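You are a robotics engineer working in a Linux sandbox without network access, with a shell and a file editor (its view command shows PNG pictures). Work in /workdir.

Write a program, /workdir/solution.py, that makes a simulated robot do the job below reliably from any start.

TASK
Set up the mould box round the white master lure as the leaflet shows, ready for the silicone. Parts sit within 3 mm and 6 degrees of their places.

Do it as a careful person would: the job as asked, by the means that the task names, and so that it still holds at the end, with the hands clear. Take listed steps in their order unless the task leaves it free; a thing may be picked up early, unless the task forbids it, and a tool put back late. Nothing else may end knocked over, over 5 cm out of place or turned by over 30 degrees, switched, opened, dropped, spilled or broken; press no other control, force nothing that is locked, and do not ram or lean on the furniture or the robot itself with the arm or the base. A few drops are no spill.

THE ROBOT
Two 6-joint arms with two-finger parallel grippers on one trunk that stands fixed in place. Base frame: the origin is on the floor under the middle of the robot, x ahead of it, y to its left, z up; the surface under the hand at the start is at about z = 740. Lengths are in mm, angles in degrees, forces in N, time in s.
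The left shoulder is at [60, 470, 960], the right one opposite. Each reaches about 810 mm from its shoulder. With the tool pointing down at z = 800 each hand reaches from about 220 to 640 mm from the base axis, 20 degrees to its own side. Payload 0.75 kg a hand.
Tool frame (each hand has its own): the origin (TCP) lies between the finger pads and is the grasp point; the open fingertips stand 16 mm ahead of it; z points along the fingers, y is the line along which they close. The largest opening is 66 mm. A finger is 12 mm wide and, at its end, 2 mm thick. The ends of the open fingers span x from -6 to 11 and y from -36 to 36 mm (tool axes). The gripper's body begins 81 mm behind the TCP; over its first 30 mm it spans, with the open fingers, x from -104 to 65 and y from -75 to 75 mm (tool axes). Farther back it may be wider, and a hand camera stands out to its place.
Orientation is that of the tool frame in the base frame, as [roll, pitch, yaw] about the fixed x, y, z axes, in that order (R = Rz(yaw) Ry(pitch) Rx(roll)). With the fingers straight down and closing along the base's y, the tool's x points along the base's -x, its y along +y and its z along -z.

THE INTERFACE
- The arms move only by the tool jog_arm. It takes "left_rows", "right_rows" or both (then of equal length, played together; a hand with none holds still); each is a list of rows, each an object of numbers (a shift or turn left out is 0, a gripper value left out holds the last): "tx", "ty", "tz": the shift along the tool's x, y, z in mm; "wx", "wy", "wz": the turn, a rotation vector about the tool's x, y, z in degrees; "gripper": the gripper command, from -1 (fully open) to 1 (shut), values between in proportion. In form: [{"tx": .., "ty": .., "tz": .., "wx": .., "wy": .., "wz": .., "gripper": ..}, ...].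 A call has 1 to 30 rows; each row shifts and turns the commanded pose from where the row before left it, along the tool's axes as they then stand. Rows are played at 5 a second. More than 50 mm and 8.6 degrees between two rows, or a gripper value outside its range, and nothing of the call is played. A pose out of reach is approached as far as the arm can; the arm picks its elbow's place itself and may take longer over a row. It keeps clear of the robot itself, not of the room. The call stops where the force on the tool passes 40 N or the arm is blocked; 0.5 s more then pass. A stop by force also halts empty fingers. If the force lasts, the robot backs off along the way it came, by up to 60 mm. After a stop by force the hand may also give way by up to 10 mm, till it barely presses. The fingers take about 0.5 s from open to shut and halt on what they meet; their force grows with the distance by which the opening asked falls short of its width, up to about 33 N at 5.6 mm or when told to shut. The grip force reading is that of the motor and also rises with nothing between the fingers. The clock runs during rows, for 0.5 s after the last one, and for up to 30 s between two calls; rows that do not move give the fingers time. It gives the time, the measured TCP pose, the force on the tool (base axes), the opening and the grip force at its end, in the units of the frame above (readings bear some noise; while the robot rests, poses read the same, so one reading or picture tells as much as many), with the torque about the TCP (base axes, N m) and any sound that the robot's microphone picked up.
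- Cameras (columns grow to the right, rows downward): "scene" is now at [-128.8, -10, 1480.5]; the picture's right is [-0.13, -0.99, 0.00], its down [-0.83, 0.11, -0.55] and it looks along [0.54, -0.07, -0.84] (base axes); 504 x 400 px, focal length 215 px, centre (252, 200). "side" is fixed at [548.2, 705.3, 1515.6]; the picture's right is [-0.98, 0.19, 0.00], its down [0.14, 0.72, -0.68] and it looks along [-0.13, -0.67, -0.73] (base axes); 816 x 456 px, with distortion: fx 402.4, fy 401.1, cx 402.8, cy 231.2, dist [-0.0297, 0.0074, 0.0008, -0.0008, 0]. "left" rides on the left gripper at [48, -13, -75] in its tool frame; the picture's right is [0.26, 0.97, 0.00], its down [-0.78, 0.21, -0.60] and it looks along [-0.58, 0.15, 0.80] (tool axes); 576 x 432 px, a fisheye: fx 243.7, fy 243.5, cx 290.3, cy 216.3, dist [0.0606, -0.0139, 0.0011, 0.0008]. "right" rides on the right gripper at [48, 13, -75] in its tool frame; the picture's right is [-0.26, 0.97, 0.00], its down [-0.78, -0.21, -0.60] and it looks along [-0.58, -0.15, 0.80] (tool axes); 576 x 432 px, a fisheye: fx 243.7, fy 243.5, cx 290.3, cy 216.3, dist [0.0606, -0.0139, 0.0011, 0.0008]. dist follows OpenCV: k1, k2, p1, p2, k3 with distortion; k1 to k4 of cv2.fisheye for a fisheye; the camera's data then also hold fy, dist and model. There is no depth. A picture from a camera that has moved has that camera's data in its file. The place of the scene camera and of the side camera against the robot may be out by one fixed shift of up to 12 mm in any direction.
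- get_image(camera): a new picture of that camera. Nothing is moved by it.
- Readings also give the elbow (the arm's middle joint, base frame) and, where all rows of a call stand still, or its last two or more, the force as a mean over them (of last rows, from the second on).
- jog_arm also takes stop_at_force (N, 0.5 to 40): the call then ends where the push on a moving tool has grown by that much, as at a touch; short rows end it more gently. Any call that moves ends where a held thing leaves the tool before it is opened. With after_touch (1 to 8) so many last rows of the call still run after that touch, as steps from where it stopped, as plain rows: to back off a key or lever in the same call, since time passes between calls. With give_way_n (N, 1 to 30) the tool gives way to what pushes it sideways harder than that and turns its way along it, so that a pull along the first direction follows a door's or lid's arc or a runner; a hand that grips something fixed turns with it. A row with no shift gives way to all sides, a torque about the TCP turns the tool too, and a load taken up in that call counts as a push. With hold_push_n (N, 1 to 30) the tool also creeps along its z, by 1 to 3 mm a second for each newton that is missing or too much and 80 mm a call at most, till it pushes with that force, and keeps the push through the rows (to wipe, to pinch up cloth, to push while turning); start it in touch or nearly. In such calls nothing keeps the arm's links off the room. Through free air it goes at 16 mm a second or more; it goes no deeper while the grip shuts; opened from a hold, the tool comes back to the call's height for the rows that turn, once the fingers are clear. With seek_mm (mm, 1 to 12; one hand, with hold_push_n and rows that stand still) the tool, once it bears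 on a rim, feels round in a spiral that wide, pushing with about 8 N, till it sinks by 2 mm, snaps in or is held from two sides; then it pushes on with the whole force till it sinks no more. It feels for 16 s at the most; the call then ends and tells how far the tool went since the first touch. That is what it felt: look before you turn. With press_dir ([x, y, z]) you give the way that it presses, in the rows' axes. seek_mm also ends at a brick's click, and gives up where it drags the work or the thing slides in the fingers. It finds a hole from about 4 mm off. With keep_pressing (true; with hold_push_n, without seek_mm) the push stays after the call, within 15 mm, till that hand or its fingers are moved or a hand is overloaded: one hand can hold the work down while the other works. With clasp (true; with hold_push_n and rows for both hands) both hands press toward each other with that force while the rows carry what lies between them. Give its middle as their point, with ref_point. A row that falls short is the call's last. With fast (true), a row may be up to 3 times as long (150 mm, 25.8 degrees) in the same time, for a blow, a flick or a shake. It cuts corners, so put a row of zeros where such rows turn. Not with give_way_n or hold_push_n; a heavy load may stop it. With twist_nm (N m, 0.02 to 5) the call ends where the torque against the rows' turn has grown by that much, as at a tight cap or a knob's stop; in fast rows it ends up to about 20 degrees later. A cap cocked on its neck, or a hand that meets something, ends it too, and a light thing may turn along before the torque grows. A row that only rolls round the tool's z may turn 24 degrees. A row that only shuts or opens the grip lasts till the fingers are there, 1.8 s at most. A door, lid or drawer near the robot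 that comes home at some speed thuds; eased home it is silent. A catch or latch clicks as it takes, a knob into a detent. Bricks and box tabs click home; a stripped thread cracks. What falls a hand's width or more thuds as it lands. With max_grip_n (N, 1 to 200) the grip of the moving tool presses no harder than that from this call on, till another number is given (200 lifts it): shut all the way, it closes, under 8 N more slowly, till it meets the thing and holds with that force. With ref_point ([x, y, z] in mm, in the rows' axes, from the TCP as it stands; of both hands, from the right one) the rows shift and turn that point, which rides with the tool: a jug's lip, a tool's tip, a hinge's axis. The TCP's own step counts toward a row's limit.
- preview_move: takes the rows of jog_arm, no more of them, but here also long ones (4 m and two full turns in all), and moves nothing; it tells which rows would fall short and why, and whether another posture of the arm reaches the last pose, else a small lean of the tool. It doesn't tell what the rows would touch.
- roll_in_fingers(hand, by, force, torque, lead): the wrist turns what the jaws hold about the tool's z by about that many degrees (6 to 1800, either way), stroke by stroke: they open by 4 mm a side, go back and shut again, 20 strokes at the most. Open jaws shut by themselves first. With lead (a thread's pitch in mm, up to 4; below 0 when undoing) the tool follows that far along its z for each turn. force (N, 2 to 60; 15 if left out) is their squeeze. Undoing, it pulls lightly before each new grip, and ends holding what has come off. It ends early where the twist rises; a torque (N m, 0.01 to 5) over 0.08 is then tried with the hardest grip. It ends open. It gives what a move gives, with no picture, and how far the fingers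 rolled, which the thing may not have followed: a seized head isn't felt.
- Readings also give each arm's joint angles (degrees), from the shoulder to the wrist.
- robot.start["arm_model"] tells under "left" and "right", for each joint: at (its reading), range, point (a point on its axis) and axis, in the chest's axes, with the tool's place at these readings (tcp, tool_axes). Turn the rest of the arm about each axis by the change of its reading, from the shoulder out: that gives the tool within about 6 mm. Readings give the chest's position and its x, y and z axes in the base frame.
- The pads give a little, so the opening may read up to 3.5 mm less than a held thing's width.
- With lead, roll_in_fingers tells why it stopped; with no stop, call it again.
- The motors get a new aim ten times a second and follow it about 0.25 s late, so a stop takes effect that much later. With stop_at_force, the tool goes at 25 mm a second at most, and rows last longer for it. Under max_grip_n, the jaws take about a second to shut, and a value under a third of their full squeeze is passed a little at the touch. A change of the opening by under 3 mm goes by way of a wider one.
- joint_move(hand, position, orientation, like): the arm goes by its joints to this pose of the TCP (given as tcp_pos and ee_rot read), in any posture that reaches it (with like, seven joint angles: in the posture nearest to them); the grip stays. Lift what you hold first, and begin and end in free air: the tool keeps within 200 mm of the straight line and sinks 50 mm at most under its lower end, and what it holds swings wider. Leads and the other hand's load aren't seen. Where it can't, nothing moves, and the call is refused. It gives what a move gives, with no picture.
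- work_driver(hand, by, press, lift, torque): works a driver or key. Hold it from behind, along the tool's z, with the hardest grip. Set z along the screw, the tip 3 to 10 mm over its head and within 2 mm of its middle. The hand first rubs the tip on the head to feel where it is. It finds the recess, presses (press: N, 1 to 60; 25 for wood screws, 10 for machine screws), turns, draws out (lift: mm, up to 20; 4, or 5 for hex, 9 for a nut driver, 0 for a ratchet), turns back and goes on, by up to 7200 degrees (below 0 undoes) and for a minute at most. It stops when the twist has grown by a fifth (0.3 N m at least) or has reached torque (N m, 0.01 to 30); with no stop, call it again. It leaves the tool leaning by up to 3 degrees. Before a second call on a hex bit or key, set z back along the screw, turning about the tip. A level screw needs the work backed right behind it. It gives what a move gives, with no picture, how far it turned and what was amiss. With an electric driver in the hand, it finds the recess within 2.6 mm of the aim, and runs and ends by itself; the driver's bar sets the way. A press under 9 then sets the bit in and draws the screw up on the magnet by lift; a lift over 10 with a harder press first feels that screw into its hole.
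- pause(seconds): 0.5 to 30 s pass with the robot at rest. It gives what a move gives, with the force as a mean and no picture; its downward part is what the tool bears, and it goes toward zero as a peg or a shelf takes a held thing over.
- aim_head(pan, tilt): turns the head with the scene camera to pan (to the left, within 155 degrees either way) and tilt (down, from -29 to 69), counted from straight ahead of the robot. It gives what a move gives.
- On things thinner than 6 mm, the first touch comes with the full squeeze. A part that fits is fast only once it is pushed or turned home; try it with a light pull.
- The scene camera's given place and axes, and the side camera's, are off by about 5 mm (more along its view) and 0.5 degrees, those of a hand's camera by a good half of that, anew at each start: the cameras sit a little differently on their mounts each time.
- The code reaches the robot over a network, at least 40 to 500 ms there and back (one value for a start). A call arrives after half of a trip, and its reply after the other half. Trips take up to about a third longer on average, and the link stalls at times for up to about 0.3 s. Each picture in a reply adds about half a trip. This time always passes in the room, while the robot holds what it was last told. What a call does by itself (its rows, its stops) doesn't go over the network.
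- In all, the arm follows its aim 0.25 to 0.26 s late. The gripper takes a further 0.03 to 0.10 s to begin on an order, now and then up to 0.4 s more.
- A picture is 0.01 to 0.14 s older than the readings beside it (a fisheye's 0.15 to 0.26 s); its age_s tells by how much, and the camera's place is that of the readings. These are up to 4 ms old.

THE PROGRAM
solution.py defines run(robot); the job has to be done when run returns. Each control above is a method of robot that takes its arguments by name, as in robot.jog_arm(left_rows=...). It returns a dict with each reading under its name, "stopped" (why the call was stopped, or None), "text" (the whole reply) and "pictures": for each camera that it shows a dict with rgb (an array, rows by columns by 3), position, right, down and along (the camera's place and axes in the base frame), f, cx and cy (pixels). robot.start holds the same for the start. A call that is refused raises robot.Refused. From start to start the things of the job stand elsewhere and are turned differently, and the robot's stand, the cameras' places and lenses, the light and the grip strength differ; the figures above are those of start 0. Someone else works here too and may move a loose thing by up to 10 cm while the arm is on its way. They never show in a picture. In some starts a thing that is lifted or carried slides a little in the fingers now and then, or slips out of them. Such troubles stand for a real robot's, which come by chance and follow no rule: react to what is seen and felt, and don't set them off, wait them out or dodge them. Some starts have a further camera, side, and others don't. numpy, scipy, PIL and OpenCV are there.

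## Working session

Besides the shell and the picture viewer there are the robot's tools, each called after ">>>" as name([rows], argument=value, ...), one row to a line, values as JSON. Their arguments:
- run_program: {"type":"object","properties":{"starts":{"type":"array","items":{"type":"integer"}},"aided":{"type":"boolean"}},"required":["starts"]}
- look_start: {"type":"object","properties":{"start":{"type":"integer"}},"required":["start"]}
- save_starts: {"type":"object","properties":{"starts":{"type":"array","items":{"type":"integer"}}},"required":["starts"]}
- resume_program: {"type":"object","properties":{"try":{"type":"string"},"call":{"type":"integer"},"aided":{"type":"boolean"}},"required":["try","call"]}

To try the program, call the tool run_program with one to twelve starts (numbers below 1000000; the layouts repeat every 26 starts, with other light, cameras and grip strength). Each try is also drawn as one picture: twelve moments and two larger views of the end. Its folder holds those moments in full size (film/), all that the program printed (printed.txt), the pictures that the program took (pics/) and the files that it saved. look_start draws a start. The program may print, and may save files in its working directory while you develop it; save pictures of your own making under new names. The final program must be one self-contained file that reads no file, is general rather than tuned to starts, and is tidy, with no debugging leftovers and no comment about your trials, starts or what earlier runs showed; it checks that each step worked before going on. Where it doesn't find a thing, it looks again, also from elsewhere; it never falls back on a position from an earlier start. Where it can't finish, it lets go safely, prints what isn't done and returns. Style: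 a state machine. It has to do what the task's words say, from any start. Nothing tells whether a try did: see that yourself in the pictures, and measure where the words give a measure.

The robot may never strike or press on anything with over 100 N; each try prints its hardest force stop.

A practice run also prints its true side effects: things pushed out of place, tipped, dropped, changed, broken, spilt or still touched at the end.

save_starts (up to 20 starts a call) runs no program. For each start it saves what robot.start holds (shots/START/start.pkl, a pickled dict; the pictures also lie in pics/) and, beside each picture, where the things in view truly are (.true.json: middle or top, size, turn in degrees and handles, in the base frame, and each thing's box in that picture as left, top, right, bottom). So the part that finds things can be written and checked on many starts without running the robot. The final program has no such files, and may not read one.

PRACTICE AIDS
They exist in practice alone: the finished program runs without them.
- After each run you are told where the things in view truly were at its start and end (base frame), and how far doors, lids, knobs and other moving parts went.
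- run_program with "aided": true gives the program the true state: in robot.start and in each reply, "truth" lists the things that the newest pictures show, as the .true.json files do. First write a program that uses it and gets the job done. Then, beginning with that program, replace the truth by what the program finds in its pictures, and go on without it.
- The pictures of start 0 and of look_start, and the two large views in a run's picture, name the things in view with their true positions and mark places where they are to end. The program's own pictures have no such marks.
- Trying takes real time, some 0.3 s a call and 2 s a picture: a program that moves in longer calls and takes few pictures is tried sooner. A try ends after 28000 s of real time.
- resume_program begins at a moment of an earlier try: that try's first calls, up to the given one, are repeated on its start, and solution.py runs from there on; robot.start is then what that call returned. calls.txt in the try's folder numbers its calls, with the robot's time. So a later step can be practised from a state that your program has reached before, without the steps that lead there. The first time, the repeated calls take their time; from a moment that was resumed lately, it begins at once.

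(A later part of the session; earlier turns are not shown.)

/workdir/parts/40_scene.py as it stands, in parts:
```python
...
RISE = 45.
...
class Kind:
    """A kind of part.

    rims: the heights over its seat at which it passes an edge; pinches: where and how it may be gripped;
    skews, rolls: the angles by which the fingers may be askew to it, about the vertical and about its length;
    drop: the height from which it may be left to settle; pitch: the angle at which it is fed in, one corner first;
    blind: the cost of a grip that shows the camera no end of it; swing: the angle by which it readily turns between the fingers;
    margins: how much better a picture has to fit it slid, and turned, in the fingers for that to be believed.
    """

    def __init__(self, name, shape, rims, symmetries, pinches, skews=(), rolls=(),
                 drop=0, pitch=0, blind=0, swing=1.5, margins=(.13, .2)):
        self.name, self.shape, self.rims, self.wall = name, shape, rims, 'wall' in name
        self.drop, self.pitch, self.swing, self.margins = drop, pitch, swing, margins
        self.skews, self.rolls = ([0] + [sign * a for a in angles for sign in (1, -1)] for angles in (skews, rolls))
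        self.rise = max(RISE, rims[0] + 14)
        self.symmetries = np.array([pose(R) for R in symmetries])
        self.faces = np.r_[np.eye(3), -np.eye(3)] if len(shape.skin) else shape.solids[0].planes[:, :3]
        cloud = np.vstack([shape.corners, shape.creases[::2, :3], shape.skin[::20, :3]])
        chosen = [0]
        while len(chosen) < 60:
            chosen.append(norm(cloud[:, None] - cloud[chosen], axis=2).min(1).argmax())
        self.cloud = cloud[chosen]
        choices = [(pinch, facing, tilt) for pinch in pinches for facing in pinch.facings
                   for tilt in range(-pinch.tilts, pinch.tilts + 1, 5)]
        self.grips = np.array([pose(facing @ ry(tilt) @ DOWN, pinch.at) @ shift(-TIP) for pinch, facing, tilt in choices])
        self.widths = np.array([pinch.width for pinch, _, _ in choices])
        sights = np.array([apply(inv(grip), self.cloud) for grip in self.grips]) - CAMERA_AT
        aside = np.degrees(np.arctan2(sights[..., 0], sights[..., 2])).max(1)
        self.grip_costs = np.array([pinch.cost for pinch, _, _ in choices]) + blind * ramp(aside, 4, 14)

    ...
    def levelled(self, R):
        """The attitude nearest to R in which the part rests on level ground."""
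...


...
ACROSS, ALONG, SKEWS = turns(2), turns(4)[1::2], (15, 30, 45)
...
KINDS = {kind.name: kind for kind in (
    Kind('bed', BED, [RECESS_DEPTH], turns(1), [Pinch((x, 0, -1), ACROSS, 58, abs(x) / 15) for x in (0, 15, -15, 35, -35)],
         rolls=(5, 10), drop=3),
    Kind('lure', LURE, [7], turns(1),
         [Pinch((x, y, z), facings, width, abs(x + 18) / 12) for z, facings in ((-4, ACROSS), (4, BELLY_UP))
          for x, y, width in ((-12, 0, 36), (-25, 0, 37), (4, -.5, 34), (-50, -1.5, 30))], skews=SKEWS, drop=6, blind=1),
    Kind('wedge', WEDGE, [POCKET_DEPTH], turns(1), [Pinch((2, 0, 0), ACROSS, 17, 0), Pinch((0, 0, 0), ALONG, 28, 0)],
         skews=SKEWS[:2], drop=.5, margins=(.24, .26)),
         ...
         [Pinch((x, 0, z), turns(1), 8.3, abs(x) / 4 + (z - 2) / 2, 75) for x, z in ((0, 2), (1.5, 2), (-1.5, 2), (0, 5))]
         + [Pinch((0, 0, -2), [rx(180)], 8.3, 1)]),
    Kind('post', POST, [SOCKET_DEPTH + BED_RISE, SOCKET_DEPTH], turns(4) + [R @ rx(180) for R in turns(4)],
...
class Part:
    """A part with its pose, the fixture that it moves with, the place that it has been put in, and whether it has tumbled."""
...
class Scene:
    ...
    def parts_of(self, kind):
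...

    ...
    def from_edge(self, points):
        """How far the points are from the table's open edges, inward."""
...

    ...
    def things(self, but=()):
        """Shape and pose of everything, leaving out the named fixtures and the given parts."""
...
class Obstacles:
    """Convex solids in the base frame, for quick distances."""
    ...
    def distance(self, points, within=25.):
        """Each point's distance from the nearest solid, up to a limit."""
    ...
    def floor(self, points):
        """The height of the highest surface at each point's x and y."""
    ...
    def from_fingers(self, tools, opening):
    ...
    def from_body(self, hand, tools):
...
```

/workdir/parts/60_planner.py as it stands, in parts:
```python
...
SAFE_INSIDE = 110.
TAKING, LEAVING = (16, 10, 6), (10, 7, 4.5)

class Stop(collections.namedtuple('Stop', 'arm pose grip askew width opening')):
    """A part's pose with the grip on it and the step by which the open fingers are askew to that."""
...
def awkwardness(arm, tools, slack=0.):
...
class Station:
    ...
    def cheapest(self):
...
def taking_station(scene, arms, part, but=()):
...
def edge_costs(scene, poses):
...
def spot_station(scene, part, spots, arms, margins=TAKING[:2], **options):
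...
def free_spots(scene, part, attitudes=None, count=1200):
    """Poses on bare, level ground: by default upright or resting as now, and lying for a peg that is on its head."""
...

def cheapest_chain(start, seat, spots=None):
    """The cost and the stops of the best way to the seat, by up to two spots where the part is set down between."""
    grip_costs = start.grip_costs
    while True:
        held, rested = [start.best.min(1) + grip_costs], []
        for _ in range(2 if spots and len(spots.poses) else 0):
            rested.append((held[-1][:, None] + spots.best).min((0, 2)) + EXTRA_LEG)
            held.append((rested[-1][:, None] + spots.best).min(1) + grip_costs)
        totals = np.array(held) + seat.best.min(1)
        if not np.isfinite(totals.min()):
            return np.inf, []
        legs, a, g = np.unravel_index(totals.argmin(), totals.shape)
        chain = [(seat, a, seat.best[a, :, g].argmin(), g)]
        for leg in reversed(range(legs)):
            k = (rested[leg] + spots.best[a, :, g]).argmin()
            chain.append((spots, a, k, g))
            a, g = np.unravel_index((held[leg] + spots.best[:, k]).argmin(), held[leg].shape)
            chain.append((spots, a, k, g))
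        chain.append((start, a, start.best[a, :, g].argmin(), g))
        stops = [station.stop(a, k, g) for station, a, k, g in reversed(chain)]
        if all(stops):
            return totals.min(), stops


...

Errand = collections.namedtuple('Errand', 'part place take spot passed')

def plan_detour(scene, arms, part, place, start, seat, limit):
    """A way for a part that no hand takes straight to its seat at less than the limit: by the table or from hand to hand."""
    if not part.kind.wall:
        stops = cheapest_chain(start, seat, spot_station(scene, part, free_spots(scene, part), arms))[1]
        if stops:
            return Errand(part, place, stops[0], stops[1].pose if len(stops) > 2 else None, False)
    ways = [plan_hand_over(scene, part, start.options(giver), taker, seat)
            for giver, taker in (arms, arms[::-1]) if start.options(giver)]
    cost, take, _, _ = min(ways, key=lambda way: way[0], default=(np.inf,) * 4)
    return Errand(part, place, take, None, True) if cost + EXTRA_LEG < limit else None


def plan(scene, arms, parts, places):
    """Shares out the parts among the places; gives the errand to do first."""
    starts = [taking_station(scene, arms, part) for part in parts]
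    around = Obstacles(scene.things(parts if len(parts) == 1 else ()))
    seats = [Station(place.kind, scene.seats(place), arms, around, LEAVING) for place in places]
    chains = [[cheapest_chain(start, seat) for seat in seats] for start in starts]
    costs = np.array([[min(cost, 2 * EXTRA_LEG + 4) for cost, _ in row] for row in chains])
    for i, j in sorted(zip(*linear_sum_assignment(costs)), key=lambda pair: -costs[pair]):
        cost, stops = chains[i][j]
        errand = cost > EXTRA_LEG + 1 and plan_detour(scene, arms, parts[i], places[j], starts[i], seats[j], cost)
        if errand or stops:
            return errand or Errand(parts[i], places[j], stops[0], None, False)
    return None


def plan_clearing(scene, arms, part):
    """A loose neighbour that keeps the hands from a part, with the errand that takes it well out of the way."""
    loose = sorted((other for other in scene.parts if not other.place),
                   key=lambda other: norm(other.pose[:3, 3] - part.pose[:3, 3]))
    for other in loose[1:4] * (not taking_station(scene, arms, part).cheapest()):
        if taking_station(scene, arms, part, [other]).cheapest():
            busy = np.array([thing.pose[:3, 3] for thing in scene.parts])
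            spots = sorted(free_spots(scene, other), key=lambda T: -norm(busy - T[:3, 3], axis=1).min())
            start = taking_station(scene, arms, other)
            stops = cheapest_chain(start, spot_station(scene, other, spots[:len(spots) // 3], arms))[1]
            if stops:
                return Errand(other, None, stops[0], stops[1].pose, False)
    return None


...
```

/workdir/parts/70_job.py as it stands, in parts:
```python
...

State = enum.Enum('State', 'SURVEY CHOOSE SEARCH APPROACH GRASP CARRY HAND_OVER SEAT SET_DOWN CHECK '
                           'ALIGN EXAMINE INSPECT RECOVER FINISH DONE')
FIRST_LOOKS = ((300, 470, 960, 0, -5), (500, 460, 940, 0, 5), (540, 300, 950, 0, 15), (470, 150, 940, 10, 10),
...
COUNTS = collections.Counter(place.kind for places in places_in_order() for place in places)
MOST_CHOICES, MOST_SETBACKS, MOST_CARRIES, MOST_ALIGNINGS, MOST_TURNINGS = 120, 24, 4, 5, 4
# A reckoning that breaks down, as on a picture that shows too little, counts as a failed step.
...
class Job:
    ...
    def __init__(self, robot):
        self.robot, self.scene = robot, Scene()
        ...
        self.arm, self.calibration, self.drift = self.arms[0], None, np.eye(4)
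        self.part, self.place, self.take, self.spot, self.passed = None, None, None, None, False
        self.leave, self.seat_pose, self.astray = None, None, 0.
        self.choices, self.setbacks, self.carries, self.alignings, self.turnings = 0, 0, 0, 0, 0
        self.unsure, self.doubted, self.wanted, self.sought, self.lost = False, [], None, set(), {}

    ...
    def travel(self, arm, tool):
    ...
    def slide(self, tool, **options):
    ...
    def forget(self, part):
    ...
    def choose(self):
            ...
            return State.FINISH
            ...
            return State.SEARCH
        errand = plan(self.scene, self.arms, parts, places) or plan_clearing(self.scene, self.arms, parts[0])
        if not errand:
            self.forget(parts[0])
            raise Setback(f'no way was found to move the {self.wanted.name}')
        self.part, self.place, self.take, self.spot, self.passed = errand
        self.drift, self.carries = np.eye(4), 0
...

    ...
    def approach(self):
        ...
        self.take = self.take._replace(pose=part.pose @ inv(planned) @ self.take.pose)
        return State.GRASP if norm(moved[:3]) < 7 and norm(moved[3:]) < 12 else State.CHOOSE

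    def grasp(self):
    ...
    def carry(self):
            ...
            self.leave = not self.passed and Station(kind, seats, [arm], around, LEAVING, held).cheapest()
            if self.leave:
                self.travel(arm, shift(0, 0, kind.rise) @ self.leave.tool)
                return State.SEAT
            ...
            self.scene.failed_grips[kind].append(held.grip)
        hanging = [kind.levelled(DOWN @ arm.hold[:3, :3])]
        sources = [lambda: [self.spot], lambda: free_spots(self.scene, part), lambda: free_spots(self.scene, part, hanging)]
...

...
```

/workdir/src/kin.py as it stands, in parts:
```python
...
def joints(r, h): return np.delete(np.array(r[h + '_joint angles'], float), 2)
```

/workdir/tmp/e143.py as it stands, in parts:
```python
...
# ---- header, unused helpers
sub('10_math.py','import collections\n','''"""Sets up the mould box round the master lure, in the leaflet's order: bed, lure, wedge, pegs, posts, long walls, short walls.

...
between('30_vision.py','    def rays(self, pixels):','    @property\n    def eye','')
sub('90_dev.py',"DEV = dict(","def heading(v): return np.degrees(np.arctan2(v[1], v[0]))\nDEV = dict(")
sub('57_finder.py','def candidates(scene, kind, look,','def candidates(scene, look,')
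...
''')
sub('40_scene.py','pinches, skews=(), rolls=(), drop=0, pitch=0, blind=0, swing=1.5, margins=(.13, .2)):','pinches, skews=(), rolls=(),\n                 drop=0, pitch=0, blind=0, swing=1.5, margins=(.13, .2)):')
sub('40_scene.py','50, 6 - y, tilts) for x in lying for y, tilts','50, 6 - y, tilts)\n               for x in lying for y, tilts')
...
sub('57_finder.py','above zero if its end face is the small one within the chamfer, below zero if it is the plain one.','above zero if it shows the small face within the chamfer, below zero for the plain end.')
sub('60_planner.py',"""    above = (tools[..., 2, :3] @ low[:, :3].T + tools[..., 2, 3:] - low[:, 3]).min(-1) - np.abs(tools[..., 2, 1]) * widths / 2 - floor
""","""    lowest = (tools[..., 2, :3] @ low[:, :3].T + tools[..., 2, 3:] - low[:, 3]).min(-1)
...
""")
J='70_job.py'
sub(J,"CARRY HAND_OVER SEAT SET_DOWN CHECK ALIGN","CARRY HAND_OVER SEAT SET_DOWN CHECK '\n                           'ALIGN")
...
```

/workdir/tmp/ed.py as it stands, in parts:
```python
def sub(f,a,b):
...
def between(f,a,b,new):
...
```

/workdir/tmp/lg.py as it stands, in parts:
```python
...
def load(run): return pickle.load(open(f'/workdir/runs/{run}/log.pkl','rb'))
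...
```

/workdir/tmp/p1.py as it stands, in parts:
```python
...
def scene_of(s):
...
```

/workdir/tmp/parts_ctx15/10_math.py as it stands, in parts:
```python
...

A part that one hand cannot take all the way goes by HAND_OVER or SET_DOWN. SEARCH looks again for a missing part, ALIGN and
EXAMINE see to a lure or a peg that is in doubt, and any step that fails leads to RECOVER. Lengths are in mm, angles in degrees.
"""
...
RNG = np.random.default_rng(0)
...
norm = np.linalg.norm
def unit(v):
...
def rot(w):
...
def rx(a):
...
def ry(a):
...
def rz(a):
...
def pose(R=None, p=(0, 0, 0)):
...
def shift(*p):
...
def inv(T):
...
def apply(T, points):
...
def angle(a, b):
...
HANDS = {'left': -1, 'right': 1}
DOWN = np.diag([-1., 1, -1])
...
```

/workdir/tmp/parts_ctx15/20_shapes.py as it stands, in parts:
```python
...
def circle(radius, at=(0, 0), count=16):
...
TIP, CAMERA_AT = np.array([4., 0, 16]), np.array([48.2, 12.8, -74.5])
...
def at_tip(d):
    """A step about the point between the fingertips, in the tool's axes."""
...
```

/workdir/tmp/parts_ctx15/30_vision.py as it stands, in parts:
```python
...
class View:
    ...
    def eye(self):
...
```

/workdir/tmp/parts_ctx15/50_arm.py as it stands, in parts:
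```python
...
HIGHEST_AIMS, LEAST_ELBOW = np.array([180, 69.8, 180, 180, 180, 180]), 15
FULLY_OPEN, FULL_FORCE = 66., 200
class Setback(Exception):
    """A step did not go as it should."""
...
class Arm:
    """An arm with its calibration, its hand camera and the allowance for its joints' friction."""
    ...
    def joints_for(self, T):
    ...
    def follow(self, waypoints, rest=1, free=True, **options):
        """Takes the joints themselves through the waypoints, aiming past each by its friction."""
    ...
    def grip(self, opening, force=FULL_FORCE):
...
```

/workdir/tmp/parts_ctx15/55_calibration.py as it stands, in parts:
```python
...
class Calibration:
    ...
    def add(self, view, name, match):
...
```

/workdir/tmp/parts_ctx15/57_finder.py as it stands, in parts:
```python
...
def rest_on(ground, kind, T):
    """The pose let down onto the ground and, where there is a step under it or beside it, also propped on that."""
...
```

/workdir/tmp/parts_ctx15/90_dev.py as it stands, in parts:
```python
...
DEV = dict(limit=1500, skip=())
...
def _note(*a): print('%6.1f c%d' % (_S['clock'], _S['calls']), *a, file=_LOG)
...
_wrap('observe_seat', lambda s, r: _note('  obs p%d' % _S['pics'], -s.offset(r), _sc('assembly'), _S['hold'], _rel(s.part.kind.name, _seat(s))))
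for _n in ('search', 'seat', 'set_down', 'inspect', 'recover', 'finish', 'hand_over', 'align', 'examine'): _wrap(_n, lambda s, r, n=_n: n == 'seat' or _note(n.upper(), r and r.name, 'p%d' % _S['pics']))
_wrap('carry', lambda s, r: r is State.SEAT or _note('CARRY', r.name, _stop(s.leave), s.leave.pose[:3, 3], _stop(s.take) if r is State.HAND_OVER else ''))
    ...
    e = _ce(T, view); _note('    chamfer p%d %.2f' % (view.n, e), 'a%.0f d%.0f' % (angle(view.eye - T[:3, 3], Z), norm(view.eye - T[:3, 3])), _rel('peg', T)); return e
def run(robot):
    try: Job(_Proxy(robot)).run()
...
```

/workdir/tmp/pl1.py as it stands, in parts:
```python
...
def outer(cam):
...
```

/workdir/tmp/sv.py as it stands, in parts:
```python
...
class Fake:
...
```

```bash
cd /workdir && cat parts/57_finder.py
```

```text
# ---------------------------------------------------------------- finding things

def table_tint(views):
    """The colour that a camera gives to the grey table."""
    points = np.array(list(itertools.product(range(300, 700, 12), range(-600, 460, 12), [TABLE])))
    tints = []
    for view in views:
        seen = view.colours(view.project(points[view.sees(points, grow=4)])[None])[0]
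        seen = seen[seen[:, 2] > np.percentile(seen[:, 2], 90) - .35]
        tints.append(np.median(seen[seen[:, 1] < np.percentile(seen[:, 1], 30) + .06], 0))
    return np.median(tints, 0)


def blurred(image, millimetres):
    return cv2.GaussianBlur(image, (0, 0), millimetres / Overhead.PITCH)


def paleness(red, yellow, light):
    around = cv2.morphologyEx(blurred(light, 2), cv2.MORPH_OPEN, np.ones((35, 35), np.uint8))
    return ramp(light - around, .06, .25) * ramp(-yellow, -.16, -.08)


def glint(red, yellow, light):
    detail = np.abs(light - blurred(light, 3))
    return ramp(blurred(detail * ramp(-yellow, -.3, -.15), 3), .01, .09)


STAINS = {
    'plate': lambda red, yellow, light: ramp(-red - yellow, .02, .14) * ramp(-light, 0, .3) * ramp(red - yellow, -.2, -.1),
    'wood': lambda red, yellow, light: ramp(yellow, .08, .17) * ramp(red, .04, .1),
    'bed': lambda red, yellow, light: ramp(yellow - red, .22, .36) * ramp(-red, .1, .2),
    'wedge': lambda red, yellow, light: ramp(red - .8 * yellow, .28, .5),
    'peg': lambda red, yellow, light: ramp(yellow - 1.5 * red, .1, .28) * ramp(yellow, .3, .55) * ramp(red, -.05, .05),
    'wall': lambda red, yellow, light: ramp(red, .3, .42) * ramp(yellow - .6 * red, -.05, .08) * ramp(red - .55 * yellow, 0, .1),
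    'print': lambda red, yellow, light: ramp(np.abs(light - blurred(light, 18)), .04, .16),
    'lure': paleness, 'post': glint}


class Overhead:
    """Views laid flat on a level plane, leaving out where they show the given things."""

    PITCH = 1.5

    def __init__(self, views, low, high, z, things=()):
        xs, ys = (np.arange(a, b, self.PITCH) for a, b in zip(low, high))
        self.points = np.stack(np.meshgrid(xs, ys, [z], indexing='ij'), -1)[:, :, 0]
        self.layers, coarse = [], self.points[1::3, 1::3]
        for view in views:
            sight = coarse - view.eye
            ground = view.eye + sight * (view.eye[2] - TABLE - 1) / (view.eye[2] - z)
            seen = view.sees(ground.reshape(-1, 3), things, 3).reshape(coarse.shape[:2])
            weight = seen * (view.eye[2] - z) / norm(sight, axis=-1) ** 3 * 1e5
            if weight.max() > .3:
                pixels = cv2.resize(view.project(coarse), None, fx=3, fy=3)[:len(xs), :len(ys)]
                weight = cv2.resize(weight, None, fx=3, fy=3)[:len(xs), :len(ys)]
                self.layers.append(((view.colours(pixels) - view.arm.tint).astype(np.float32), weight.astype(np.float32) ** 2))
        self.points = self.points[:3 * coarse.shape[0], :3 * coarse.shape[1]]

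    def stain(self, name):
        """How much each spot looks like the named stuff, the nearer views counting more."""
        total, weights = np.zeros((2, *self.points.shape[:2]), np.float32)
        for colours, weight in self.layers:
            total += weight * STAINS[name](*np.moveaxis(colours, -1, 0))
            weights += weight
        return total / (weights + .02)

    def peaks(self, name, outline, yaws, count, least, allowed=1):
        """The places and turns at which an outline best takes in the stain."""
        stain, size = self.stain(name), int(norm(outline, axis=1).max() / self.PITCH) + 10
        merit, best_yaw = np.zeros((2, *stain.shape), np.float32)
        for yaw in yaws:
            inside = np.zeros((2 * size + 1, 2 * size + 1), np.float32)
            cv2.fillPoly(inside, [np.round(outline @ rz(yaw)[1::-1, :2].T / self.PITCH + size).astype(np.int32)], 1)
            around = cv2.dilate(inside, np.ones((15, 15), np.uint8)) - inside
            kernel = inside / inside.sum() - .5 * around / around.sum()
            fit = cv2.filter2D(stain, -1, kernel, borderType=cv2.BORDER_CONSTANT) * allowed
            best_yaw[fit > merit], merit = yaw, np.maximum(fit, merit)
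        found = []
        while len(found) < count and merit.max() > least:
            at = np.unravel_index(merit.argmax(), merit.shape)
            found.append(Match(pose(rz(best_yaw[at]), self.points[at]), score=merit[at]))
            near = np.abs(apply(inv(found[-1].pose), self.points)[..., :2]) < 1.3 * np.abs(outline).max(0) + 5
            merit[near.all(-1)] = 0
        return found


WORKSPACE = np.array([(225., -720), (870, 560)])


def rough_landmarks(views):
    """First guesses at the plate and the two boards."""
    overhead = Overhead(views, (270, -650), (720, 500), BOARD + 5)
    plates = overhead.peaks('plate', rectangle(135, 60), range(0, 180, 5), 1, .05)
    boards = overhead.peaks('wood', rectangle(145, 120), range(-40, 41, 4), 2, .3)
    if len(plates) + len(boards) < 3:
        raise Setback('the plate and the two boards were not all seen')
    walls = overhead.stain('wall')
    boards.sort(key=lambda board: walls[norm(overhead.points - board.pose[:3, 3], axis=-1) < 120].mean())
    return {name: pose(peak.pose[:3, :3], (*peak.pose[:2, 3], z)) for name, peak, z in zip(
        LANDMARKS, plates + boards, (TABLE + PLATE_TOP, BOARD, BOARD))}


def nearest_views(views, point, count, blockers=()):
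    seeing = [view for view in views if view.sees((point + np.r_[np.eye(3), -np.eye(3)] * 6), blockers).mean() > .6]
    return sorted(seeing, key=lambda view: norm(view.eye - point))[:count]


def find_surroundings(scene, views):
    """Adds the table with the wall at its right end, and the leaflet that stands behind the plate."""
    blockers = scene.things(['room', 'leaflet'])
    corners = [shift(x, y, TABLE) for x in range(220, 400, 50) for y in range(-770, -580, 50)]
    scene.fixtures['room'] = ROOM, best_match(ROOM, corners, views, (20, 20, 0, 0, 0, .7), blockers).pose
    behind = scene.pose_of('plate')[:2, 3] + np.array([(80, -450), (450, 450)])
    for peak in Overhead(views, *behind, BOARD, blockers).peaks('print', rectangle(50, LEAFLET_HALF), range(-24, 25, 4), 1, .02):
        feet = [shift(0, 0, TABLE - BOARD) @ peak.pose @ shift(x, y, 0) for x in (-90, -70, -50) for y in (-25, 25)]
        facing = sorted(views, key=lambda view: -Edges(view, LEAFLET, feet[2]).count)[:6]
        scene.fixtures['leaflet'] = LEAFLET, best_match(LEAFLET, feet, facing, (10, 20, 0, 0, 0, 4), blockers, 4).pose


def find_plate(scene, views):
    """Looks for the plate all over the table."""
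    for peak in Overhead(views, *WORKSPACE, BOARD + 10).peaks('plate', rectangle(135, 60), range(0, 180, 5), 1, .03):
        guesses = [pose(peak.pose[:3, :3] @ R, (*peak.pose[:2, 3], TABLE + PLATE_TOP)) for R in turns(2)]
        T = min(guesses, key=lambda T: angle(T[:3, 0], scene.pose_of('plate')[:3, 0]))
        scene.move('plate', best_match(PLATE, [T] * 4, views, (8, 8, 0, 0, 0, 3)).pose)


def follow_board(scene, name, view):
    """Brings a board and the parts on it up to date from a view; tells whether it was plainly seen."""
    shape, T = scene.fixtures[name]
    match = locate(shape, T, [view], upright_spread(T, (4, 4, .5, .2, .2, 1.5)), scene.things([name]), 3)
    plain = match.score > .5 and match.count > 60
    if plain:
        scene.move(name, T @ step(gap(T, match.pose) * FLAT))
    return plain


Look = collections.namedtuple('Look', 'stain height outline yaws attitudes fallen', defaults=[()])
HALF_TURN = range(0, 180, 6)
LOOKS = {'bed': [Look('bed', 18, rectangle(100, 29), HALF_TURN, turns(2))],
         'lure': [Look('lure', 12, circle(1) * (72, 17), HALF_TURN, turns(2), BELLY_UP)],
         'wedge': [Look('wedge', 12, circle(11), [0], turns(12),
                        [R @ KINDS['wedge'].levelled(rx(s * 90)) for R in turns(10) for s in (1, -1)])],
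         'peg': [Look('peg', 13, circle(5), [0], turns(1) + [R @ ry(90) for R in turns(10)])],
         'post': [Look('post', 58, circle(12), [0], turns(16)[:4]), Look('post', 17, rectangle(31, 11), HALF_TURN, [ry(90)])],
         'long wall': [Look('wall', 40, rectangle(97, 8), HALF_TURN, turns(1)),
                       Look('wall', 8, rectangle(97, 25), HALF_TURN, [rx(90)])],
         'short wall': [Look('wall', 40, rectangle(26, 8), HALF_TURN, turns(1)),
                        Look('wall', 8, rectangle(26, 25), HALF_TURN, [rx(90)])]}
LABEL = Shape([block((-141, -112), (-46, 46), (-9, 1))])


def rest_on(ground, kind, T):
    """The pose let down onto the ground and, where there is a step under it or beside it, also propped on that."""
    points = kind.cloud @ T[:3, :3].T
    xy = np.vstack([points[:, :2] + margin * unit(points[:, :2]) for margin in (-2, 8)])
    floors = np.maximum(ground.floor(xy + T[:2, 3]), TABLE)
    ways = [(np.eye(3), np.median(floors[:len(points)]))]
    if np.ptp(floors) > 1:
        uphill = unit((floors - floors.mean()) @ xy)
        slope = min(1.3 * np.ptp(floors) / np.ptp(points[:, :2] @ uphill), .55)
        ways.append((turn_onto(Z, np.r_[-slope * uphill, 1]), floors.min()))
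    return [pose(R @ T[:3, :3], (*T[:2, 3], z - (points @ R[2]).min())) for R, z in ways]


def fit_resting(scene, kind, guesses, views, doubt):
    """The best fit of a part that rests near one of the guessed poses."""
    blockers = scene.things()
    ground = Obstacles(blockers)
    rested = [way for T in guesses for way in rest_on(ground, kind, T)]
    views = nearest_views(views, rested[0][:3, 3] + 3 * Z, 4, blockers)
    if not views:
        return Match(guesses[0])
    turn, lean = min(12, 80 * doubt / kind.shape.radius), .5 if len(rested) == len(guesses) else 4
    T = best_match(kind.shape, rested, views, (doubt, doubt, min(lean, 2.5), lean, lean, turn), blockers).pose
    flat, *leaning = rest_on(ground, kind, pose(kind.levelled(T[:3, :3]), T[:3, 3]))
    lean = 2 if kind.name == 'lure' else .3
    match = locate(kind.shape, flat, views, upright_spread(flat, (2, 2, .6, lean, lean, 3)), blockers)
    tilted = [locate(kind.shape, T, views, upright_spread(T, (2, 2, 2, 5, 5, 3)), blockers) for T in [T, *leaning] * len(leaning)]
    return max([match] + [other for other in tilted if merit(other) > merit(match) + .05], key=merit)


def refit(scene, part, views, doubt):
    """A closer fit of a part that is already known; a lying post may also prove to lean on a corner."""
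    kind, blockers = part.kind, scene.things([part])
    ground = Obstacles(blockers)
    level = rest_on(ground, kind, pose(kind.levelled(part.pose[:3, :3]), part.pose[:3, 3]))[0]
    off = gap(part.pose, level)
    T = level if not part.on and norm(off[:3]) < 3.5 and norm(off[3:]) < 2 else part.pose
    lean = 2.5 if norm(off[3:]) > 2 or kind.name == 'lure' else .5
    sigmas = (doubt, doubt, .8, lean, lean, min(8, 60 * doubt / kind.shape.radius))
    near = locate(kind.shape, T, views, upright_spread(T, sigmas), blockers, 3)
    around = [shift(x, y, 0) @ near.pose for radius in (1.5, 3) for x, y in circle(radius * doubt, count=int(4 * radius))]
    rivals = [best_match(kind.shape, around, views, sigmas, blockers, 4)]
    if kind.name == 'post' and abs(T[2, 2]) < .5 and near.score < .7:
        rolled = [rest_on(ground, kind, level @ pose(rz(roll), along * Z))[0] for roll in (22, 45, 68) for along in (-5, 0, 5)]
        rivals += [locate(kind.shape, R, views, spread_about(R, R, (2, 2, 2.5, 2, 2, 5)), blockers, 3) for R in rolled]
    return max([near] + [rival for rival in rivals if merit(rival) > merit(near) + .05], key=merit)


def candidates(scene, look, views, count, on_plate):
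    """Where the pictures have a part's colour and outline, on the table or else on the plate."""
    if on_plate:
        corners = apply(scene.pose_of('plate'), PLATE.corners)[:, :2]
        known = [(part.kind.shape, part.pose) for part in scene.parts if LOOKS[part.kind.name][0].stain == look.stain]
        overhead = Overhead(views, corners.min(0) - 60, corners.max(0) + 60, TABLE + 2 * PLATE_TOP + 6 + look.height, known)
        return overhead.peaks(look.stain, look.outline, look.yaws, count, .08)
    known = scene.things(['room', *LANDMARKS] + [part for part in scene.parts if part.kind.wall and look.stain == 'post'])
    if look.stain in ('lure', 'post'):
        known += [scene.fixtures['plate']] + [(LABEL, scene.pose_of(name)) for name in ('parts board', 'walls board')]
    overhead = Overhead(views, *WORKSPACE, TABLE + look.height, known)
    floors = Obstacles([scene.fixtures['room']]).floor(overhead.points.reshape(-1, 3))
    on_table = (floors.round() == TABLE).reshape(overhead.points.shape[:2]).astype(np.uint8)
    return overhead.peaks(look.stain, look.outline, look.yaws, count, .08, cv2.erode(on_table, np.ones((9, 9), np.uint8)))


def find_parts(scene, kind, views, count, on_plate=(False,)):
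    """Matches for up to so many parts of a kind that the scene does not hold yet, the best first."""
    matches = []
    for look, where in itertools.product(LOOKS[kind.name], on_plate):
        for peak in candidates(scene, look, views, count + 2, where):
            for attitudes, trust in ((look.attitudes, 1), (look.fallen, 1 if kind in scene.dropped else .8)):
                if attitudes:
                    matches.append(fit_resting(scene, kind, [peak.pose @ pose(R) for R in attitudes], views, 4))
                    matches[-1].score *= trust * min(1, .5 + 1.5 * peak.score)
    found, known = [], [(kind.shape, part.pose) for part in scene.parts if part.kind is kind]
    for match in sorted(matches, key=lambda m: -m.score):
        taken = known + [(kind.shape, other.pose) for other in found]
        if match.score > .42 and not (taken and Obstacles(taken).distance(apply(match.pose, kind.cloud * .6)).min() < 0):
            found.append(match)
    return found[:count]


def relocate(scene, part, views, doubt):
    """A closer fit of a known part; where that is poor, the part is sought afresh round its place, in any attitude."""
    match = refit(scene, part, views, doubt)
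    if match.score < .7:
        rest = copy.copy(scene)
        rest.parts = [other for other in scene.parts if other is not part]
        for other in find_parts(rest, part.kind, views, 2, (False, True)):
            if norm(other.pose[:3, 3] - part.pose[:3, 3]) < 60 and merit(other) > merit(match) + .08:
                if part.kind.name == 'peg' and other.pose[:3, 2] @ part.pose[:3, 2] < 0:
                    other.pose = other.pose @ pose(rx(180))
                part.tumbled = part.tumbled or other.pose[2, 2] < .5
                return other
    return match


def cocked_wedge(seat, match, views, blockers):
    """The match or a plainly better one in which the wedge leans on the rim of its pocket."""
    guesses = [shift(0, 0, 3) @ seat @ pose(rx(roll) @ ry(pitch)) for roll in range(-30, 31, 15) for pitch in (-15, 0, 15)]
    rival = best_match(WEDGE, guesses, views, (2.5, 2.5, 1.5, 5, 5, 4), blockers, 5)
    return rival if rival.score > match.score + .13 and angle(rival.pose[:3, 2], Z) > 9 else match


def brass_agrees(T, view, bed, blockers):
    """Whether a view shows brass at the head of a peg that stands at T, and none on the green bed round it."""
    def colours(points):
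        return (view.colours(view.project(points)[None])[0] - view.arm.tint).T

    grid = np.array([(x, y, 0) for x, y in itertools.product(range(-20, 21), repeat=2) if np.hypot(x, y) < 20])
    head, ground = apply(T, grid[::5] / 6.5 + 10 * Z), apply(T, grid - 1.6 * Z)
    on_bed = (np.abs(apply(inv(bed), ground)[:, :2]) < (90, 27)).all(1)
    red, yellow, _ = colours(ground)
    beside = ramp(red, -.15, -.05) * ramp(yellow, .25, .45) * on_bed * view.sees(ground, [*blockers, (PEG, T)], 1.5)
    green = ramp(-colours(head)[0], .02, .12) * view.sees(head, blockers, .5)
    return green.mean() < .4 and beside.sum() < 18


def chamfer_evidence(T, view):
    """From a view down on a peg: above zero if it shows the small face within the chamfer, below zero for the plain end."""
    radii, middles = np.arange(.5, 4.1, .1), np.array(list(itertools.product(np.arange(-1.6, 1.7, .2), repeat=2)))
    rings = middles[:, None, None] + radii[:, None, None] * circle(1, count=32)
    pixels = view.project(apply(T, np.insert(rings, 2, 10.6, -1)))
    tone = sample(view.tone, pixels.reshape(len(middles), -1, 2)).reshape(*rings.shape[:3], 3)
    outward = np.abs(tone[:, 4:] - tone[:, :-4]).mean(-1) / .4
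    around = np.abs(np.roll(tone, 1, 2) - np.roll(tone, -1, 2)).mean(-1)[:, 2:-2] / (np.pi / 8)
    roundest = (outward * radii[2:-2, None] - around).sum((1, 2)).argmax()
    inner, outer = np.interp((2.2, 3.3), radii[2:-2], np.median(outward[roundest], 1))
    return inner - .3 * outer
```

```bash
cd /workdir && cp -r parts tmp/parts_v2 && cd tmp && cat > e16a.py <<'E'
from ed import *
sub('40_scene.py','''    margins: how much better a picture has to fit it slid, and turned, in the fingers for that to be believed.
''','''    margins: how much better a picture has to fit it slid, and turned, in the fingers for that to be believed;
    faces: the sides on which a rounded part can rest.
''')
sub('40_scene.py','''margins=(.13, .2)):
''','''margins=(.13, .2), faces=None):
''')
sub('40_scene.py','''self.faces = np.r_[np.eye(3), -np.eye(3)] if len(shape.skin) else shape.solids[0].planes[:, :3]''','''self.faces = np.array(faces) if faces else shape.solids[0].planes[:, :3]''')
sub('40_scene.py','''(-50, -1.5, 30))], skews=SKEWS, drop=6, blind=1),''','''(-50, -1.5, 30))],
         skews=SKEWS, drop=6, blind=1, faces=(Z, -Z)),''')
sub('40_scene.py','''[rx(180)], 8.3, 1)]),''','''[rx(180)], 8.3, 1)], faces=(X, Y, Z, -X, -Y, -Z)),''')
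sub('60_planner.py','''TAKING, LEAVING =''','''# The fingertips are aimed so far into a part that they drag.
PRESS = 6.
TAKING, LEAVING =''')
sub('60_planner.py',"""'part place take spot passed')""","""'part place take spot passed dragged', defaults=[False, False])""")
sub('60_planner.py',"""stops[1].pose if len(stops) > 2 else None, False)""","""stops[1].pose if len(stops) > 2 else None)""")
sub('60_planner.py',"""Errand(part, place, take, None, True)""","""Errand(part, place, take, None, passed=True)""")
sub('60_planner.py',"""stops[0], None, False)""","""stops[0], None)""")
sub('60_planner.py',"""stops[0], stops[1].pose, False)
    return None
""","""stops[0], stops[1].pose)
    return None


def pressing_tools(part, count=20000):
    \"\"\"Tool poses that have the fingertips on the part's back, and the cost of each one's lean and distance from the middle.\"\"\"
    sizes, shares = np.ptp(part.kind.cloud, axis=0), RNG.uniform(-1, 1, count)
    points = part.pose[:3, 3] + np.outer(shares, part.pose[:3, sizes.argmax()]) * sizes.max() / 4
    angles = RNG.uniform((-6, -72, -180), (6, 72, 180), (count, 3))
    tips = np.tile(np.eye(4), (count, 1, 1))
    tips[:, :3, :3] = Rotation.from_euler('xyz', angles, degrees=True).as_matrix() @ DOWN
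    tips[:, :3, 3] = np.c_[points[:, :2], Obstacles([(part.kind.shape, part.pose)]).floor(points) + 5 * np.abs(tips[:, 2, 0])]
    return tips @ shift(-TIP), 2 * shares ** 2 + ((angles[:, :2] / (6, 40)) ** 2).sum(1)


def drag_shifts(scene, arms, part):
    \"\"\"The unhindered shifts after which a part could be gripped, the best first.\"\"\"
    obstacles, cloud, options = Obstacles(scene.things([part])), apply(part.pose, part.kind.cloud) + 2 * Z, []
    for by in np.insert(np.vstack([circle(radius, count=12) for radius in (45, 90)]), 2, 0, 1):
        if obstacles.distance(np.vstack([cloud + by * share for share in np.linspace(.1, 1, 10)])).min() > 0:
            moved, after = Part(part.kind.name, shift(by) @ part.pose), copy.copy(scene)
            after.parts = [moved if other is part else other for other in scene.parts]
            station = taking_station(after, arms, moved)
            if station.cheapest() and scene.from_edge(cloud + by).min() > 0:
                options.append(((station.best + station.grip_costs).min() + edge_costs(scene, moved.pose)[0], by))
    return [by for _, by in sorted(options, key=lambda option: option[0] + norm(option[1]) / 50)]


def plan_drag(scene, arms, part):
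    \"\"\"The errand that slides a part which no hand can grip, under the fingertips, to where one can.\"\"\"
    obstacles, opening = Obstacles(scene.things([part])), part.kind.widths.min() / 2
    tools, own_costs = pressing_tools(part)
    pressed = shift(0, 0, -PRESS) @ tools
    for by in drag_shifts(scene, arms, part):
        ways = np.array([shift(0, 0, RISE) @ tools, pressed, shift(by) @ pressed])
        costs = own_costs + [np.where(arm.joints_for(pressed)[:, 1] < HIGHEST_AIMS[1], awkwardness(arm, ways, 6).max(0), np.inf)
                             for arm in arms]
        for a, i in zip(*np.unravel_index(costs.argsort(None)[:min(300, np.isfinite(costs).sum())], costs.shape)):
            way = [shift(by * share) @ tools[i] for share in np.linspace(0, 1, 8)] + [ways[0, i]]
            if obstacles.from_body(arms[a].hand, way) > 8 and obstacles.from_fingers(way, opening) > 1:
                stop = Stop(arms[a], part.pose, inv(part.pose) @ tools[i], np.zeros(6), opening, opening)
                return Errand(part, None, stop, shift(by) @ part.pose, dragged=True)
    return None
""")
sub('70_job.py',"""SEAT SET_DOWN CHECK '
                           'ALIGN""","""SEAT SET_DOWN CHECK '
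                           'DRAG ALIGN""")
sub('70_job.py',"""MOST_ALIGNINGS, MOST_TURNINGS = 120, 24, 4, 5, 4""","""MOST_DRAGS, MOST_ALIGNINGS, MOST_TURNINGS = 120, 24, 4, 6, 5, 4""")
sub('70_job.py',"""self.spot, self.passed = None, None, None, None, False
""","""self.spot, self.passed, self.dragged = None, None, None, None, False, False
""")
sub('70_job.py',"""self.carries, self.alignings, self.turnings = 0, 0, 0, 0, 0""","""self.carries, self.drags, self.alignings, self.turnings = 0, 0, 0, 0, 0, 0""")
sub('70_job.py',"""        errand = plan(self.scene, self.arms, parts, places) or plan_clearing(self.scene, self.arms, parts[0])
        if not errand:
            self.forget(parts[0])
""","""        errand = (plan(self.scene, self.arms, parts, places) or plan_clearing(self.scene, self.arms, parts[0])
                  or self.drags < MOST_DRAGS and plan_drag(self.scene, self.arms, parts[0]))
        if not errand:
            self.forget(parts[0])
            self.setbacks += 2
""")
sub('70_job.py',"""self.spot, self.passed = errand""","""self.spot, self.passed, self.dragged = errand""")
sub('70_job.py',"""        return State.GRASP if norm(moved[:3]) < 7 and norm(moved[3:]) < 12 else State.CHOOSE
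""","""        if norm(moved[:3]) > 7 or norm(moved[3:]) > 12:
            return State.CHOOSE
        return State.DRAG if self.dragged else State.GRASP

    def drag(self):
        \"\"\"Slides the part under the fingertips to where it can be gripped.\"\"\"
        arm, part, tool = self.arm, self.part, self.take.tool
        by = (self.spot - part.pose)[:3, 3] * (1, 1, 0)
        self.drags += 1
        arm.grip(self.take.opening)
        self.slide(shift(0, 0, 10) @ tool)
        way = [arm.joints_for(shift(by * share - PRESS * Z) @ tool) for share in np.linspace(0, 1, 12)]
        if not all(arm.follow(leg, free=False) for leg in (way[:1], way)):
            raise Setback('the hand was stopped')
        part.pose, part.on, part.tumbled = shift(by) @ part.pose, None, True
        self.slide(shift(0, 0, RISE) @ arm.tool)
        arm.grip(FULLY_OPEN)
        return State.CHECK
""")
between('70_job.py',"""        hanging = [kind.levelled""","""            if self.leave:
                self.travel(arm, shift(0, 0, RISE)""","""        for drop, spots in ways_down(self.scene, arm, self.spot):
            self.leave = spot_station(self.scene, part, spots, [arm], LEAVING, held=held, drop=drop).cheapest()
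""")
sub('60_planner.py',"""def cheapest_chain(""","""def ways_down(scene, arm, spot):
    \"\"\"The height of release and the poses for setting down a held part, the gentlest first: level, and at last on one end.\"\"\"
    hanging = arm.part.kind.levelled(DOWN @ arm.hold[:3, :3])
    for drop in (0, 4, 8, 14):
        if spot is not None:
            yield drop, [spot]
        yield drop, free_spots(scene, arm.part)
        yield drop, free_spots(scene, arm.part, [hanging])
    for tilt in (20, 40):
        yield 0, free_spots(scene, arm.part, [hanging @ rot(arm.hold[1, :3] * tilt * side) for side in (1, -1)])


def cheapest_chain(""")
sub('10_math.py',"""A part that one hand cannot take all the way goes by HAND_OVER or SET_DOWN. SEARCH looks again for a missing part, ALIGN and
EXAMINE see to a lure or a peg that is in doubt, and any step that fails leads to RECOVER. Lengths are in mm, angles in degrees.""",
"""A part that one hand cannot take all the way goes by HAND_OVER or SET_DOWN, and one that no hand can grip is first moved by DRAG.
SEARCH looks again for a missing part, ALIGN and EXAMINE see to a lure or a peg that is in doubt, and any step that fails leads
to RECOVER. Lengths are in mm, angles in degrees.""")
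sub('90_dev.py',"'align', 'examine'):","'align', 'examine', 'drag'):")
E
python3 e16a.py && cat > p4.py <<'E'
from p1 import *
st=pickle.load(open('/workdir/shots/0/start.pkl','rb')); arms=[Arm(Fake(st),h) for h in HANDS]
name=sys.argv[1]
for d in map(int,sys.argv[2:]):
  out=[]
  for yaw in (0,45,90,135,200):
    sc=scene_of(18); p=sc.parts_of(KINDS[name])[0]; t0=time.time()
    u=unit(np.array([712,-180.])); R=rz(yaw)@(ry(90) if name in('post',) else np.eye(3))
    p.pose=rest_on(Obstacles(sc.things([p])),p.kind,pose(R,(*(np.array([60,470])+u*d),750)))[0]
    if taking_station(sc,arms,p).cheapest(): out.append('grip'); continue
    e=plan_drag(sc,arms,p)
    out.append('NONE' if not e else 'drag%s tilt%.0f q%s at%s %.1fs'%((e.spot-p.pose)[:2,3].round(),angle(e.take.tool[:3,2],-Z)*np.sign(-e.take.tool[2,0]),e.take.arm.joints_for(e.take.tool)[1:3].round(),apply(e.take.grip,TIP).round(),time.time()-t0))
  print(name,d,' | '.join(out),flush=True)
E
(timeout 200 python3 p4.py wedge 735 745 755 765 775 & timeout 200 python3 p4.py lure 740 760 775 790; wait)
```

```text
wedge 735 drag[-39.  22.] tilt52 q[67. 48.] at[ 0.  0. 11.] 0.4s | drag[-45.   0.] tilt53 q[67. 47.] at[ 2. -0. 11.] 0.4s | drag[-45.   0.] tilt49 q[67. 45.] at[ 3. -0. 11.] 0.3s | grip | drag[-78.  45.] tilt55 q[66. 51.] at[ 3.  0. 12.] 0.3s
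lure 740 grip | grip | drag[-45.  78.] tilt-47 q[68. 43.] at[16.  0. 12.] 0.7s | drag[-78.  45.] tilt53 q[65. 52.] at[25. -0. 11.] 0.8s | drag[-78.  45.] tilt53 q[65. 53.] at[21. -0. 11.] 0.5s
wedge 745 drag[-78.  45.] tilt53 q[68. 47.] at[-6. -0. 10.] 0.4s | drag[-90.   0.] tilt54 q[69. 45.] at[ 2.  0. 12.] 0.3s | drag[-78.  45.] tilt56 q[68. 47.] at[ 3. -0. 12.] 0.4s | drag[-90.   0.] tilt54 q[68. 47.] at[ 2.  0. 12.] 0.3s | drag[-78.  45.] tilt55 q[68. 48.] at[ 4. -0. 12.] 0.4s
lure 760 grip | drag[-45.  78.] tilt52 q[69. 44.] at[-37.  -0.  15.] 0.7s | NONE | drag[-78.  45.] tilt55 q[67. 51.] at[35. -0. 10.] 0.7s | drag[-78.  45.] tilt50 q[69. 44.] at[31.  0. 10.] 0.6s
lure 775 grip | NONE | NONE | NONE | NONE
wedge 755 NONE | NONE | NONE | NONE | NONE
lure 790 NONE | NONE | NONE | NONE | NONE
wedge 765 NONE | NONE | NONE | NONE | NONE
wedge 775 NONE | NONE | NONE | NONE | NONE
```

```bash
cd /workdir/tmp && cat > e16b.py <<'E'
from ed import *
sub('60_planner.py',"* sizes.max() / 4","* sizes.max() / 2.7")
sub('60_planner.py',"2 * shares ** 2 +","4 * shares ** 2 +")
sub('90_dev.py',"def run(robot):","""_START = int(os.getcwd().split('start')[-1]) if 'start' in os.getcwd() else -1
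_plan, _forced = plan, set()
def plan(scene, arms, parts, places):
    name = parts[0].kind.name
    if name in DEV.get('drag', {}).get(_START, ()) and name not in _forced:
        _forced.add(name); part = min(parts, key=lambda p: abs(p.pose[2, 2])); e = plan_drag(scene, arms, part)
        _note('FORCED DRAG', name, e and (e.spot - part.pose)[:3, 3])
        if e: return e
    e = _plan(scene, arms, parts, places)
    if e and name == 'lure' and _START in DEV.get('tilt', {}) and 'tilt' not in _forced: return e._replace(place=None, spot=None)
    return e
_ways_down = ways_down
def ways_down(scene, arm, spot):
    if arm.part.kind.name == 'lure' and _START in DEV.get('tilt', {}) and 'tilt' not in _forced:
        _forced.add('tilt'); return itertools.islice(_ways_down(scene, arm, None), DEV['tilt'][_START], None)
    return _ways_down(scene, arm, spot)
_play = Arm.play
def _play2(s, aims, opening=None, **k):
    r = _play(s, aims, opening, **k); f = sys._getframe(2)
    if any(x and x.f_code.co_name == 'drag' for x in (f, f.f_back, f.f_back.f_back)): _note('    drag', (s.tool @ shift(TIP))[:3, 3], s.joints[1:3], s.aim[1:3], 'F', s.reply[s.hand + '_wrist_force'])
    return r
Arm.play = _play2
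def run(robot):""")
E
python3 e16b.py; cd ..; ./build.sh "limit=520, skip=('peg','long wall','short wall'), drag={130:('bed','wedge'),131:('lure','wedge','post'),132:('lure','wedge','post'),133:('wedge','post'),135:('bed','lure','post')}, tilt={133:8,134:9}"; cd tmp; timeout 100 python3 p4.py wedge 745 750; cat > p5.py <<'E'
from p1 import *
st=pickle.load(open('/workdir/shots/0/start.pkl','rb')); arms=[Arm(Fake(st),h) for h in HANDS]
for s in map(int,sys.argv[1:]):
    sc=scene_of(s); out=[]
    for n in ('bed','lure','wedge','peg','post'):
        p=min(sc.parts_of(KINDS[n]),key=lambda p:abs(p.pose[2,2])); t0=time.time(); e=plan_drag(sc,arms,p)
        out.append(n+(' NONE' if not e else '%s t%.0f %.1fs'%((e.spot-p.pose)[:2,3].round(),angle(e.take.tool[:3,2],-Z),time.time()-t0)))
    a=arms[0]; p=sc.parts_of(KINDS['lure'])[0]
    for sw in (0,35,70):
        g=p.kind.grips[20]; a.part,a.hold=p,at_tip(np.r_[0,0,0,0,sw,0])@inv(g); held=Stop(a,None,inv(a.hold),None,36,None); t0=time.time()
        for i,(drop,spots) in enumerate(ways_down(sc,a,None)):
            lv=spot_station(sc,p,spots,[a],LEAVING,held=held,drop=drop).cheapest()
            if lv: break
        out.append('sw%d:%s %.1fs'%(sw,lv and (i,round(angle(lv.pose[:3,2],Z))),time.time()-t0))
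    a.part=None
    print(s,' | '.join(out),flush=True)
E
timeout 200 python3 p5.py 0 1 2 3 5
```

```text
2683 solution.py
wedge 745 drag[-78.  45.] tilt55 q[68. 47.] at[-5. -0. 10.] 0.3s | drag[-90.   0.] tilt53 q[69. 45.] at[-3. -0. 11.] 0.3s | drag[-78.  45.] tilt56 q[69. 47.] at[ 3.  0. 12.] 0.3s | drag[-90.   0.] tilt54 q[69. 46.] at[ 1. -0. 11.] 0.3s | drag[-78.  45.] tilt56 q[68. 47.] at[ 5. -0. 12.] 0.3s
wedge 750 drag[-90.   0.] tilt52 q[68. 45.] at[-10.  -0.   9.] 0.5s | drag[-45.  78.] tilt59 q[69. 49.] at[-7.  0. 10.] 0.9s | drag[-39.  22.] tilt62 q[69. 50.] at[10.  0. 13.] 0.6s | drag[-90.   0.] tilt54 q[69. 45.] at[ 8. -0. 13.] 0.3s | drag[-78.  45.] tilt54 q[69. 45.] at[ 6.  0. 12.] 0.4s
0 bed[-39.  22.] t2 0.4s | lure[-22.  39.] t18 1.8s | wedge[-39. -22.] t1 0.3s | peg[  0. -45.] t0 0.7s | post[ 0. 45.] t16 0.9s | sw0:(0, 0) 1.4s | sw35:(0, 0) 1.4s | sw70:(0, 0) 1.7s
1 bed[ 22. -39.] t2 0.5s | lure[-45.  78.] t36 0.5s | wedge[-39.  22.] t1 0.3s | peg[-39.  22.] t7 0.4s | post[45.  0.] t1 1.3s | sw0:(0, 0) 1.6s | sw35:(0, 0) 1.4s | sw70:(0, 0) 1.4s
2 bed[  0. -45.] t1 0.5s | lure[-39.  22.] t17 0.6s | wedge[  0. -45.] t4 0.3s | peg[-45.   0.] t7 0.8s | post[ 0. 45.] t11 1.5s | sw0:(0, 0) 1.5s | sw35:(0, 0) 1.4s | sw70:(0, 0) 1.5s
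3 bed NONE | lure[22. 39.] t8 0.7s | wedge[-45.   0.] t1 0.6s | peg[45.  0.] t6 0.6s | post[  0. -45.] t7 1.0s | sw0:(0, 0) 1.5s | sw35:(0, 0) 1.5s | sw70:(0, 0) 1.7s
5 bed[ 22. -39.] t2 0.4s | lure NONE | wedge[  0. -45.] t2 0.6s | peg[-22.  39.] t1 0.6s | post[-45.   0.] t4 0.5s | sw0:(0, 0) 1.5s | sw35:(0, 0) 1.4s | sw70:(0, 0) 1.4s
```

```bash
cd /workdir/tmp && cat > p6.py <<'E'
from p1 import *
st=pickle.load(open('/workdir/shots/0/start.pkl','rb')); arms=[Arm(Fake(st),h) for h in HANDS]
for s,n in ((3,'bed'),(5,'lure')):
    sc=scene_of(s); p=sc.parts_of(KINDS[n])[0]; ob=Obstacles(sc.things([p])); cloud=apply(p.pose,p.kind.cloud)
    print(s,n,p.pose[:3,3],cloud[:,2].min(),ob.distance(cloud).min(),len(drag_shifts(sc,arms,p)),sc.from_edge(cloud).min())
    for by in np.insert(circle(45,count=12),2,0,1): print(by.round(),round(ob.distance(np.vstack([cloud+2*Z+by*u for u in np.linspace(.1,1,10)])).min(),1),round(sc.from_edge(cloud+by).min()),end='; ')
    print()
E
python3 p6.py
```

```text
3 bed [464. 433. 755.] 747.0 -2.0 0 54.18052621684939
[45.  0.  0.] 0.0 54; [39. 22.  0.] 0.0 32; [23. 39.  0.] 0.0 15; [ 0. 45.  0.] 0.0 9; [-22.  39.   0.] 0.0 15; [-39.  22.   0.] 0.0 32; [-45.   0.   0.] 0.0 54; [-39. -22.   0.] 0.0 77; [-23. -39.   0.] 0.0 93; [ -0. -45.   0.] 0.0 99; [ 23. -39.   0.] 0.0 93; [ 39. -23.   0.] 0.0 77; 
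5 lure [513. 129. 753.] 744.9305500110327 -2.9334508227739207 0 238.92569876292012
[45.  0.  0.] -3.4 284; [39. 22.  0.] -3.4 278; [23. 39.  0.] -3.0 262; [ 0. 45.  0.] -2.1 239; [-22.  39.   0.] -2.1 217; [-39.  22.   0.] -1.8 200; [-45.   0.   0.] -0.9 194; [-39. -22.   0.] -0.9 200; [-23. -39.   0.] -0.9 216; [ -0. -45.   0.] -0.9 239; [ 23. -39.   0.] -0.9 261; [ 39. -23.   0.] -0.9 278; 
```

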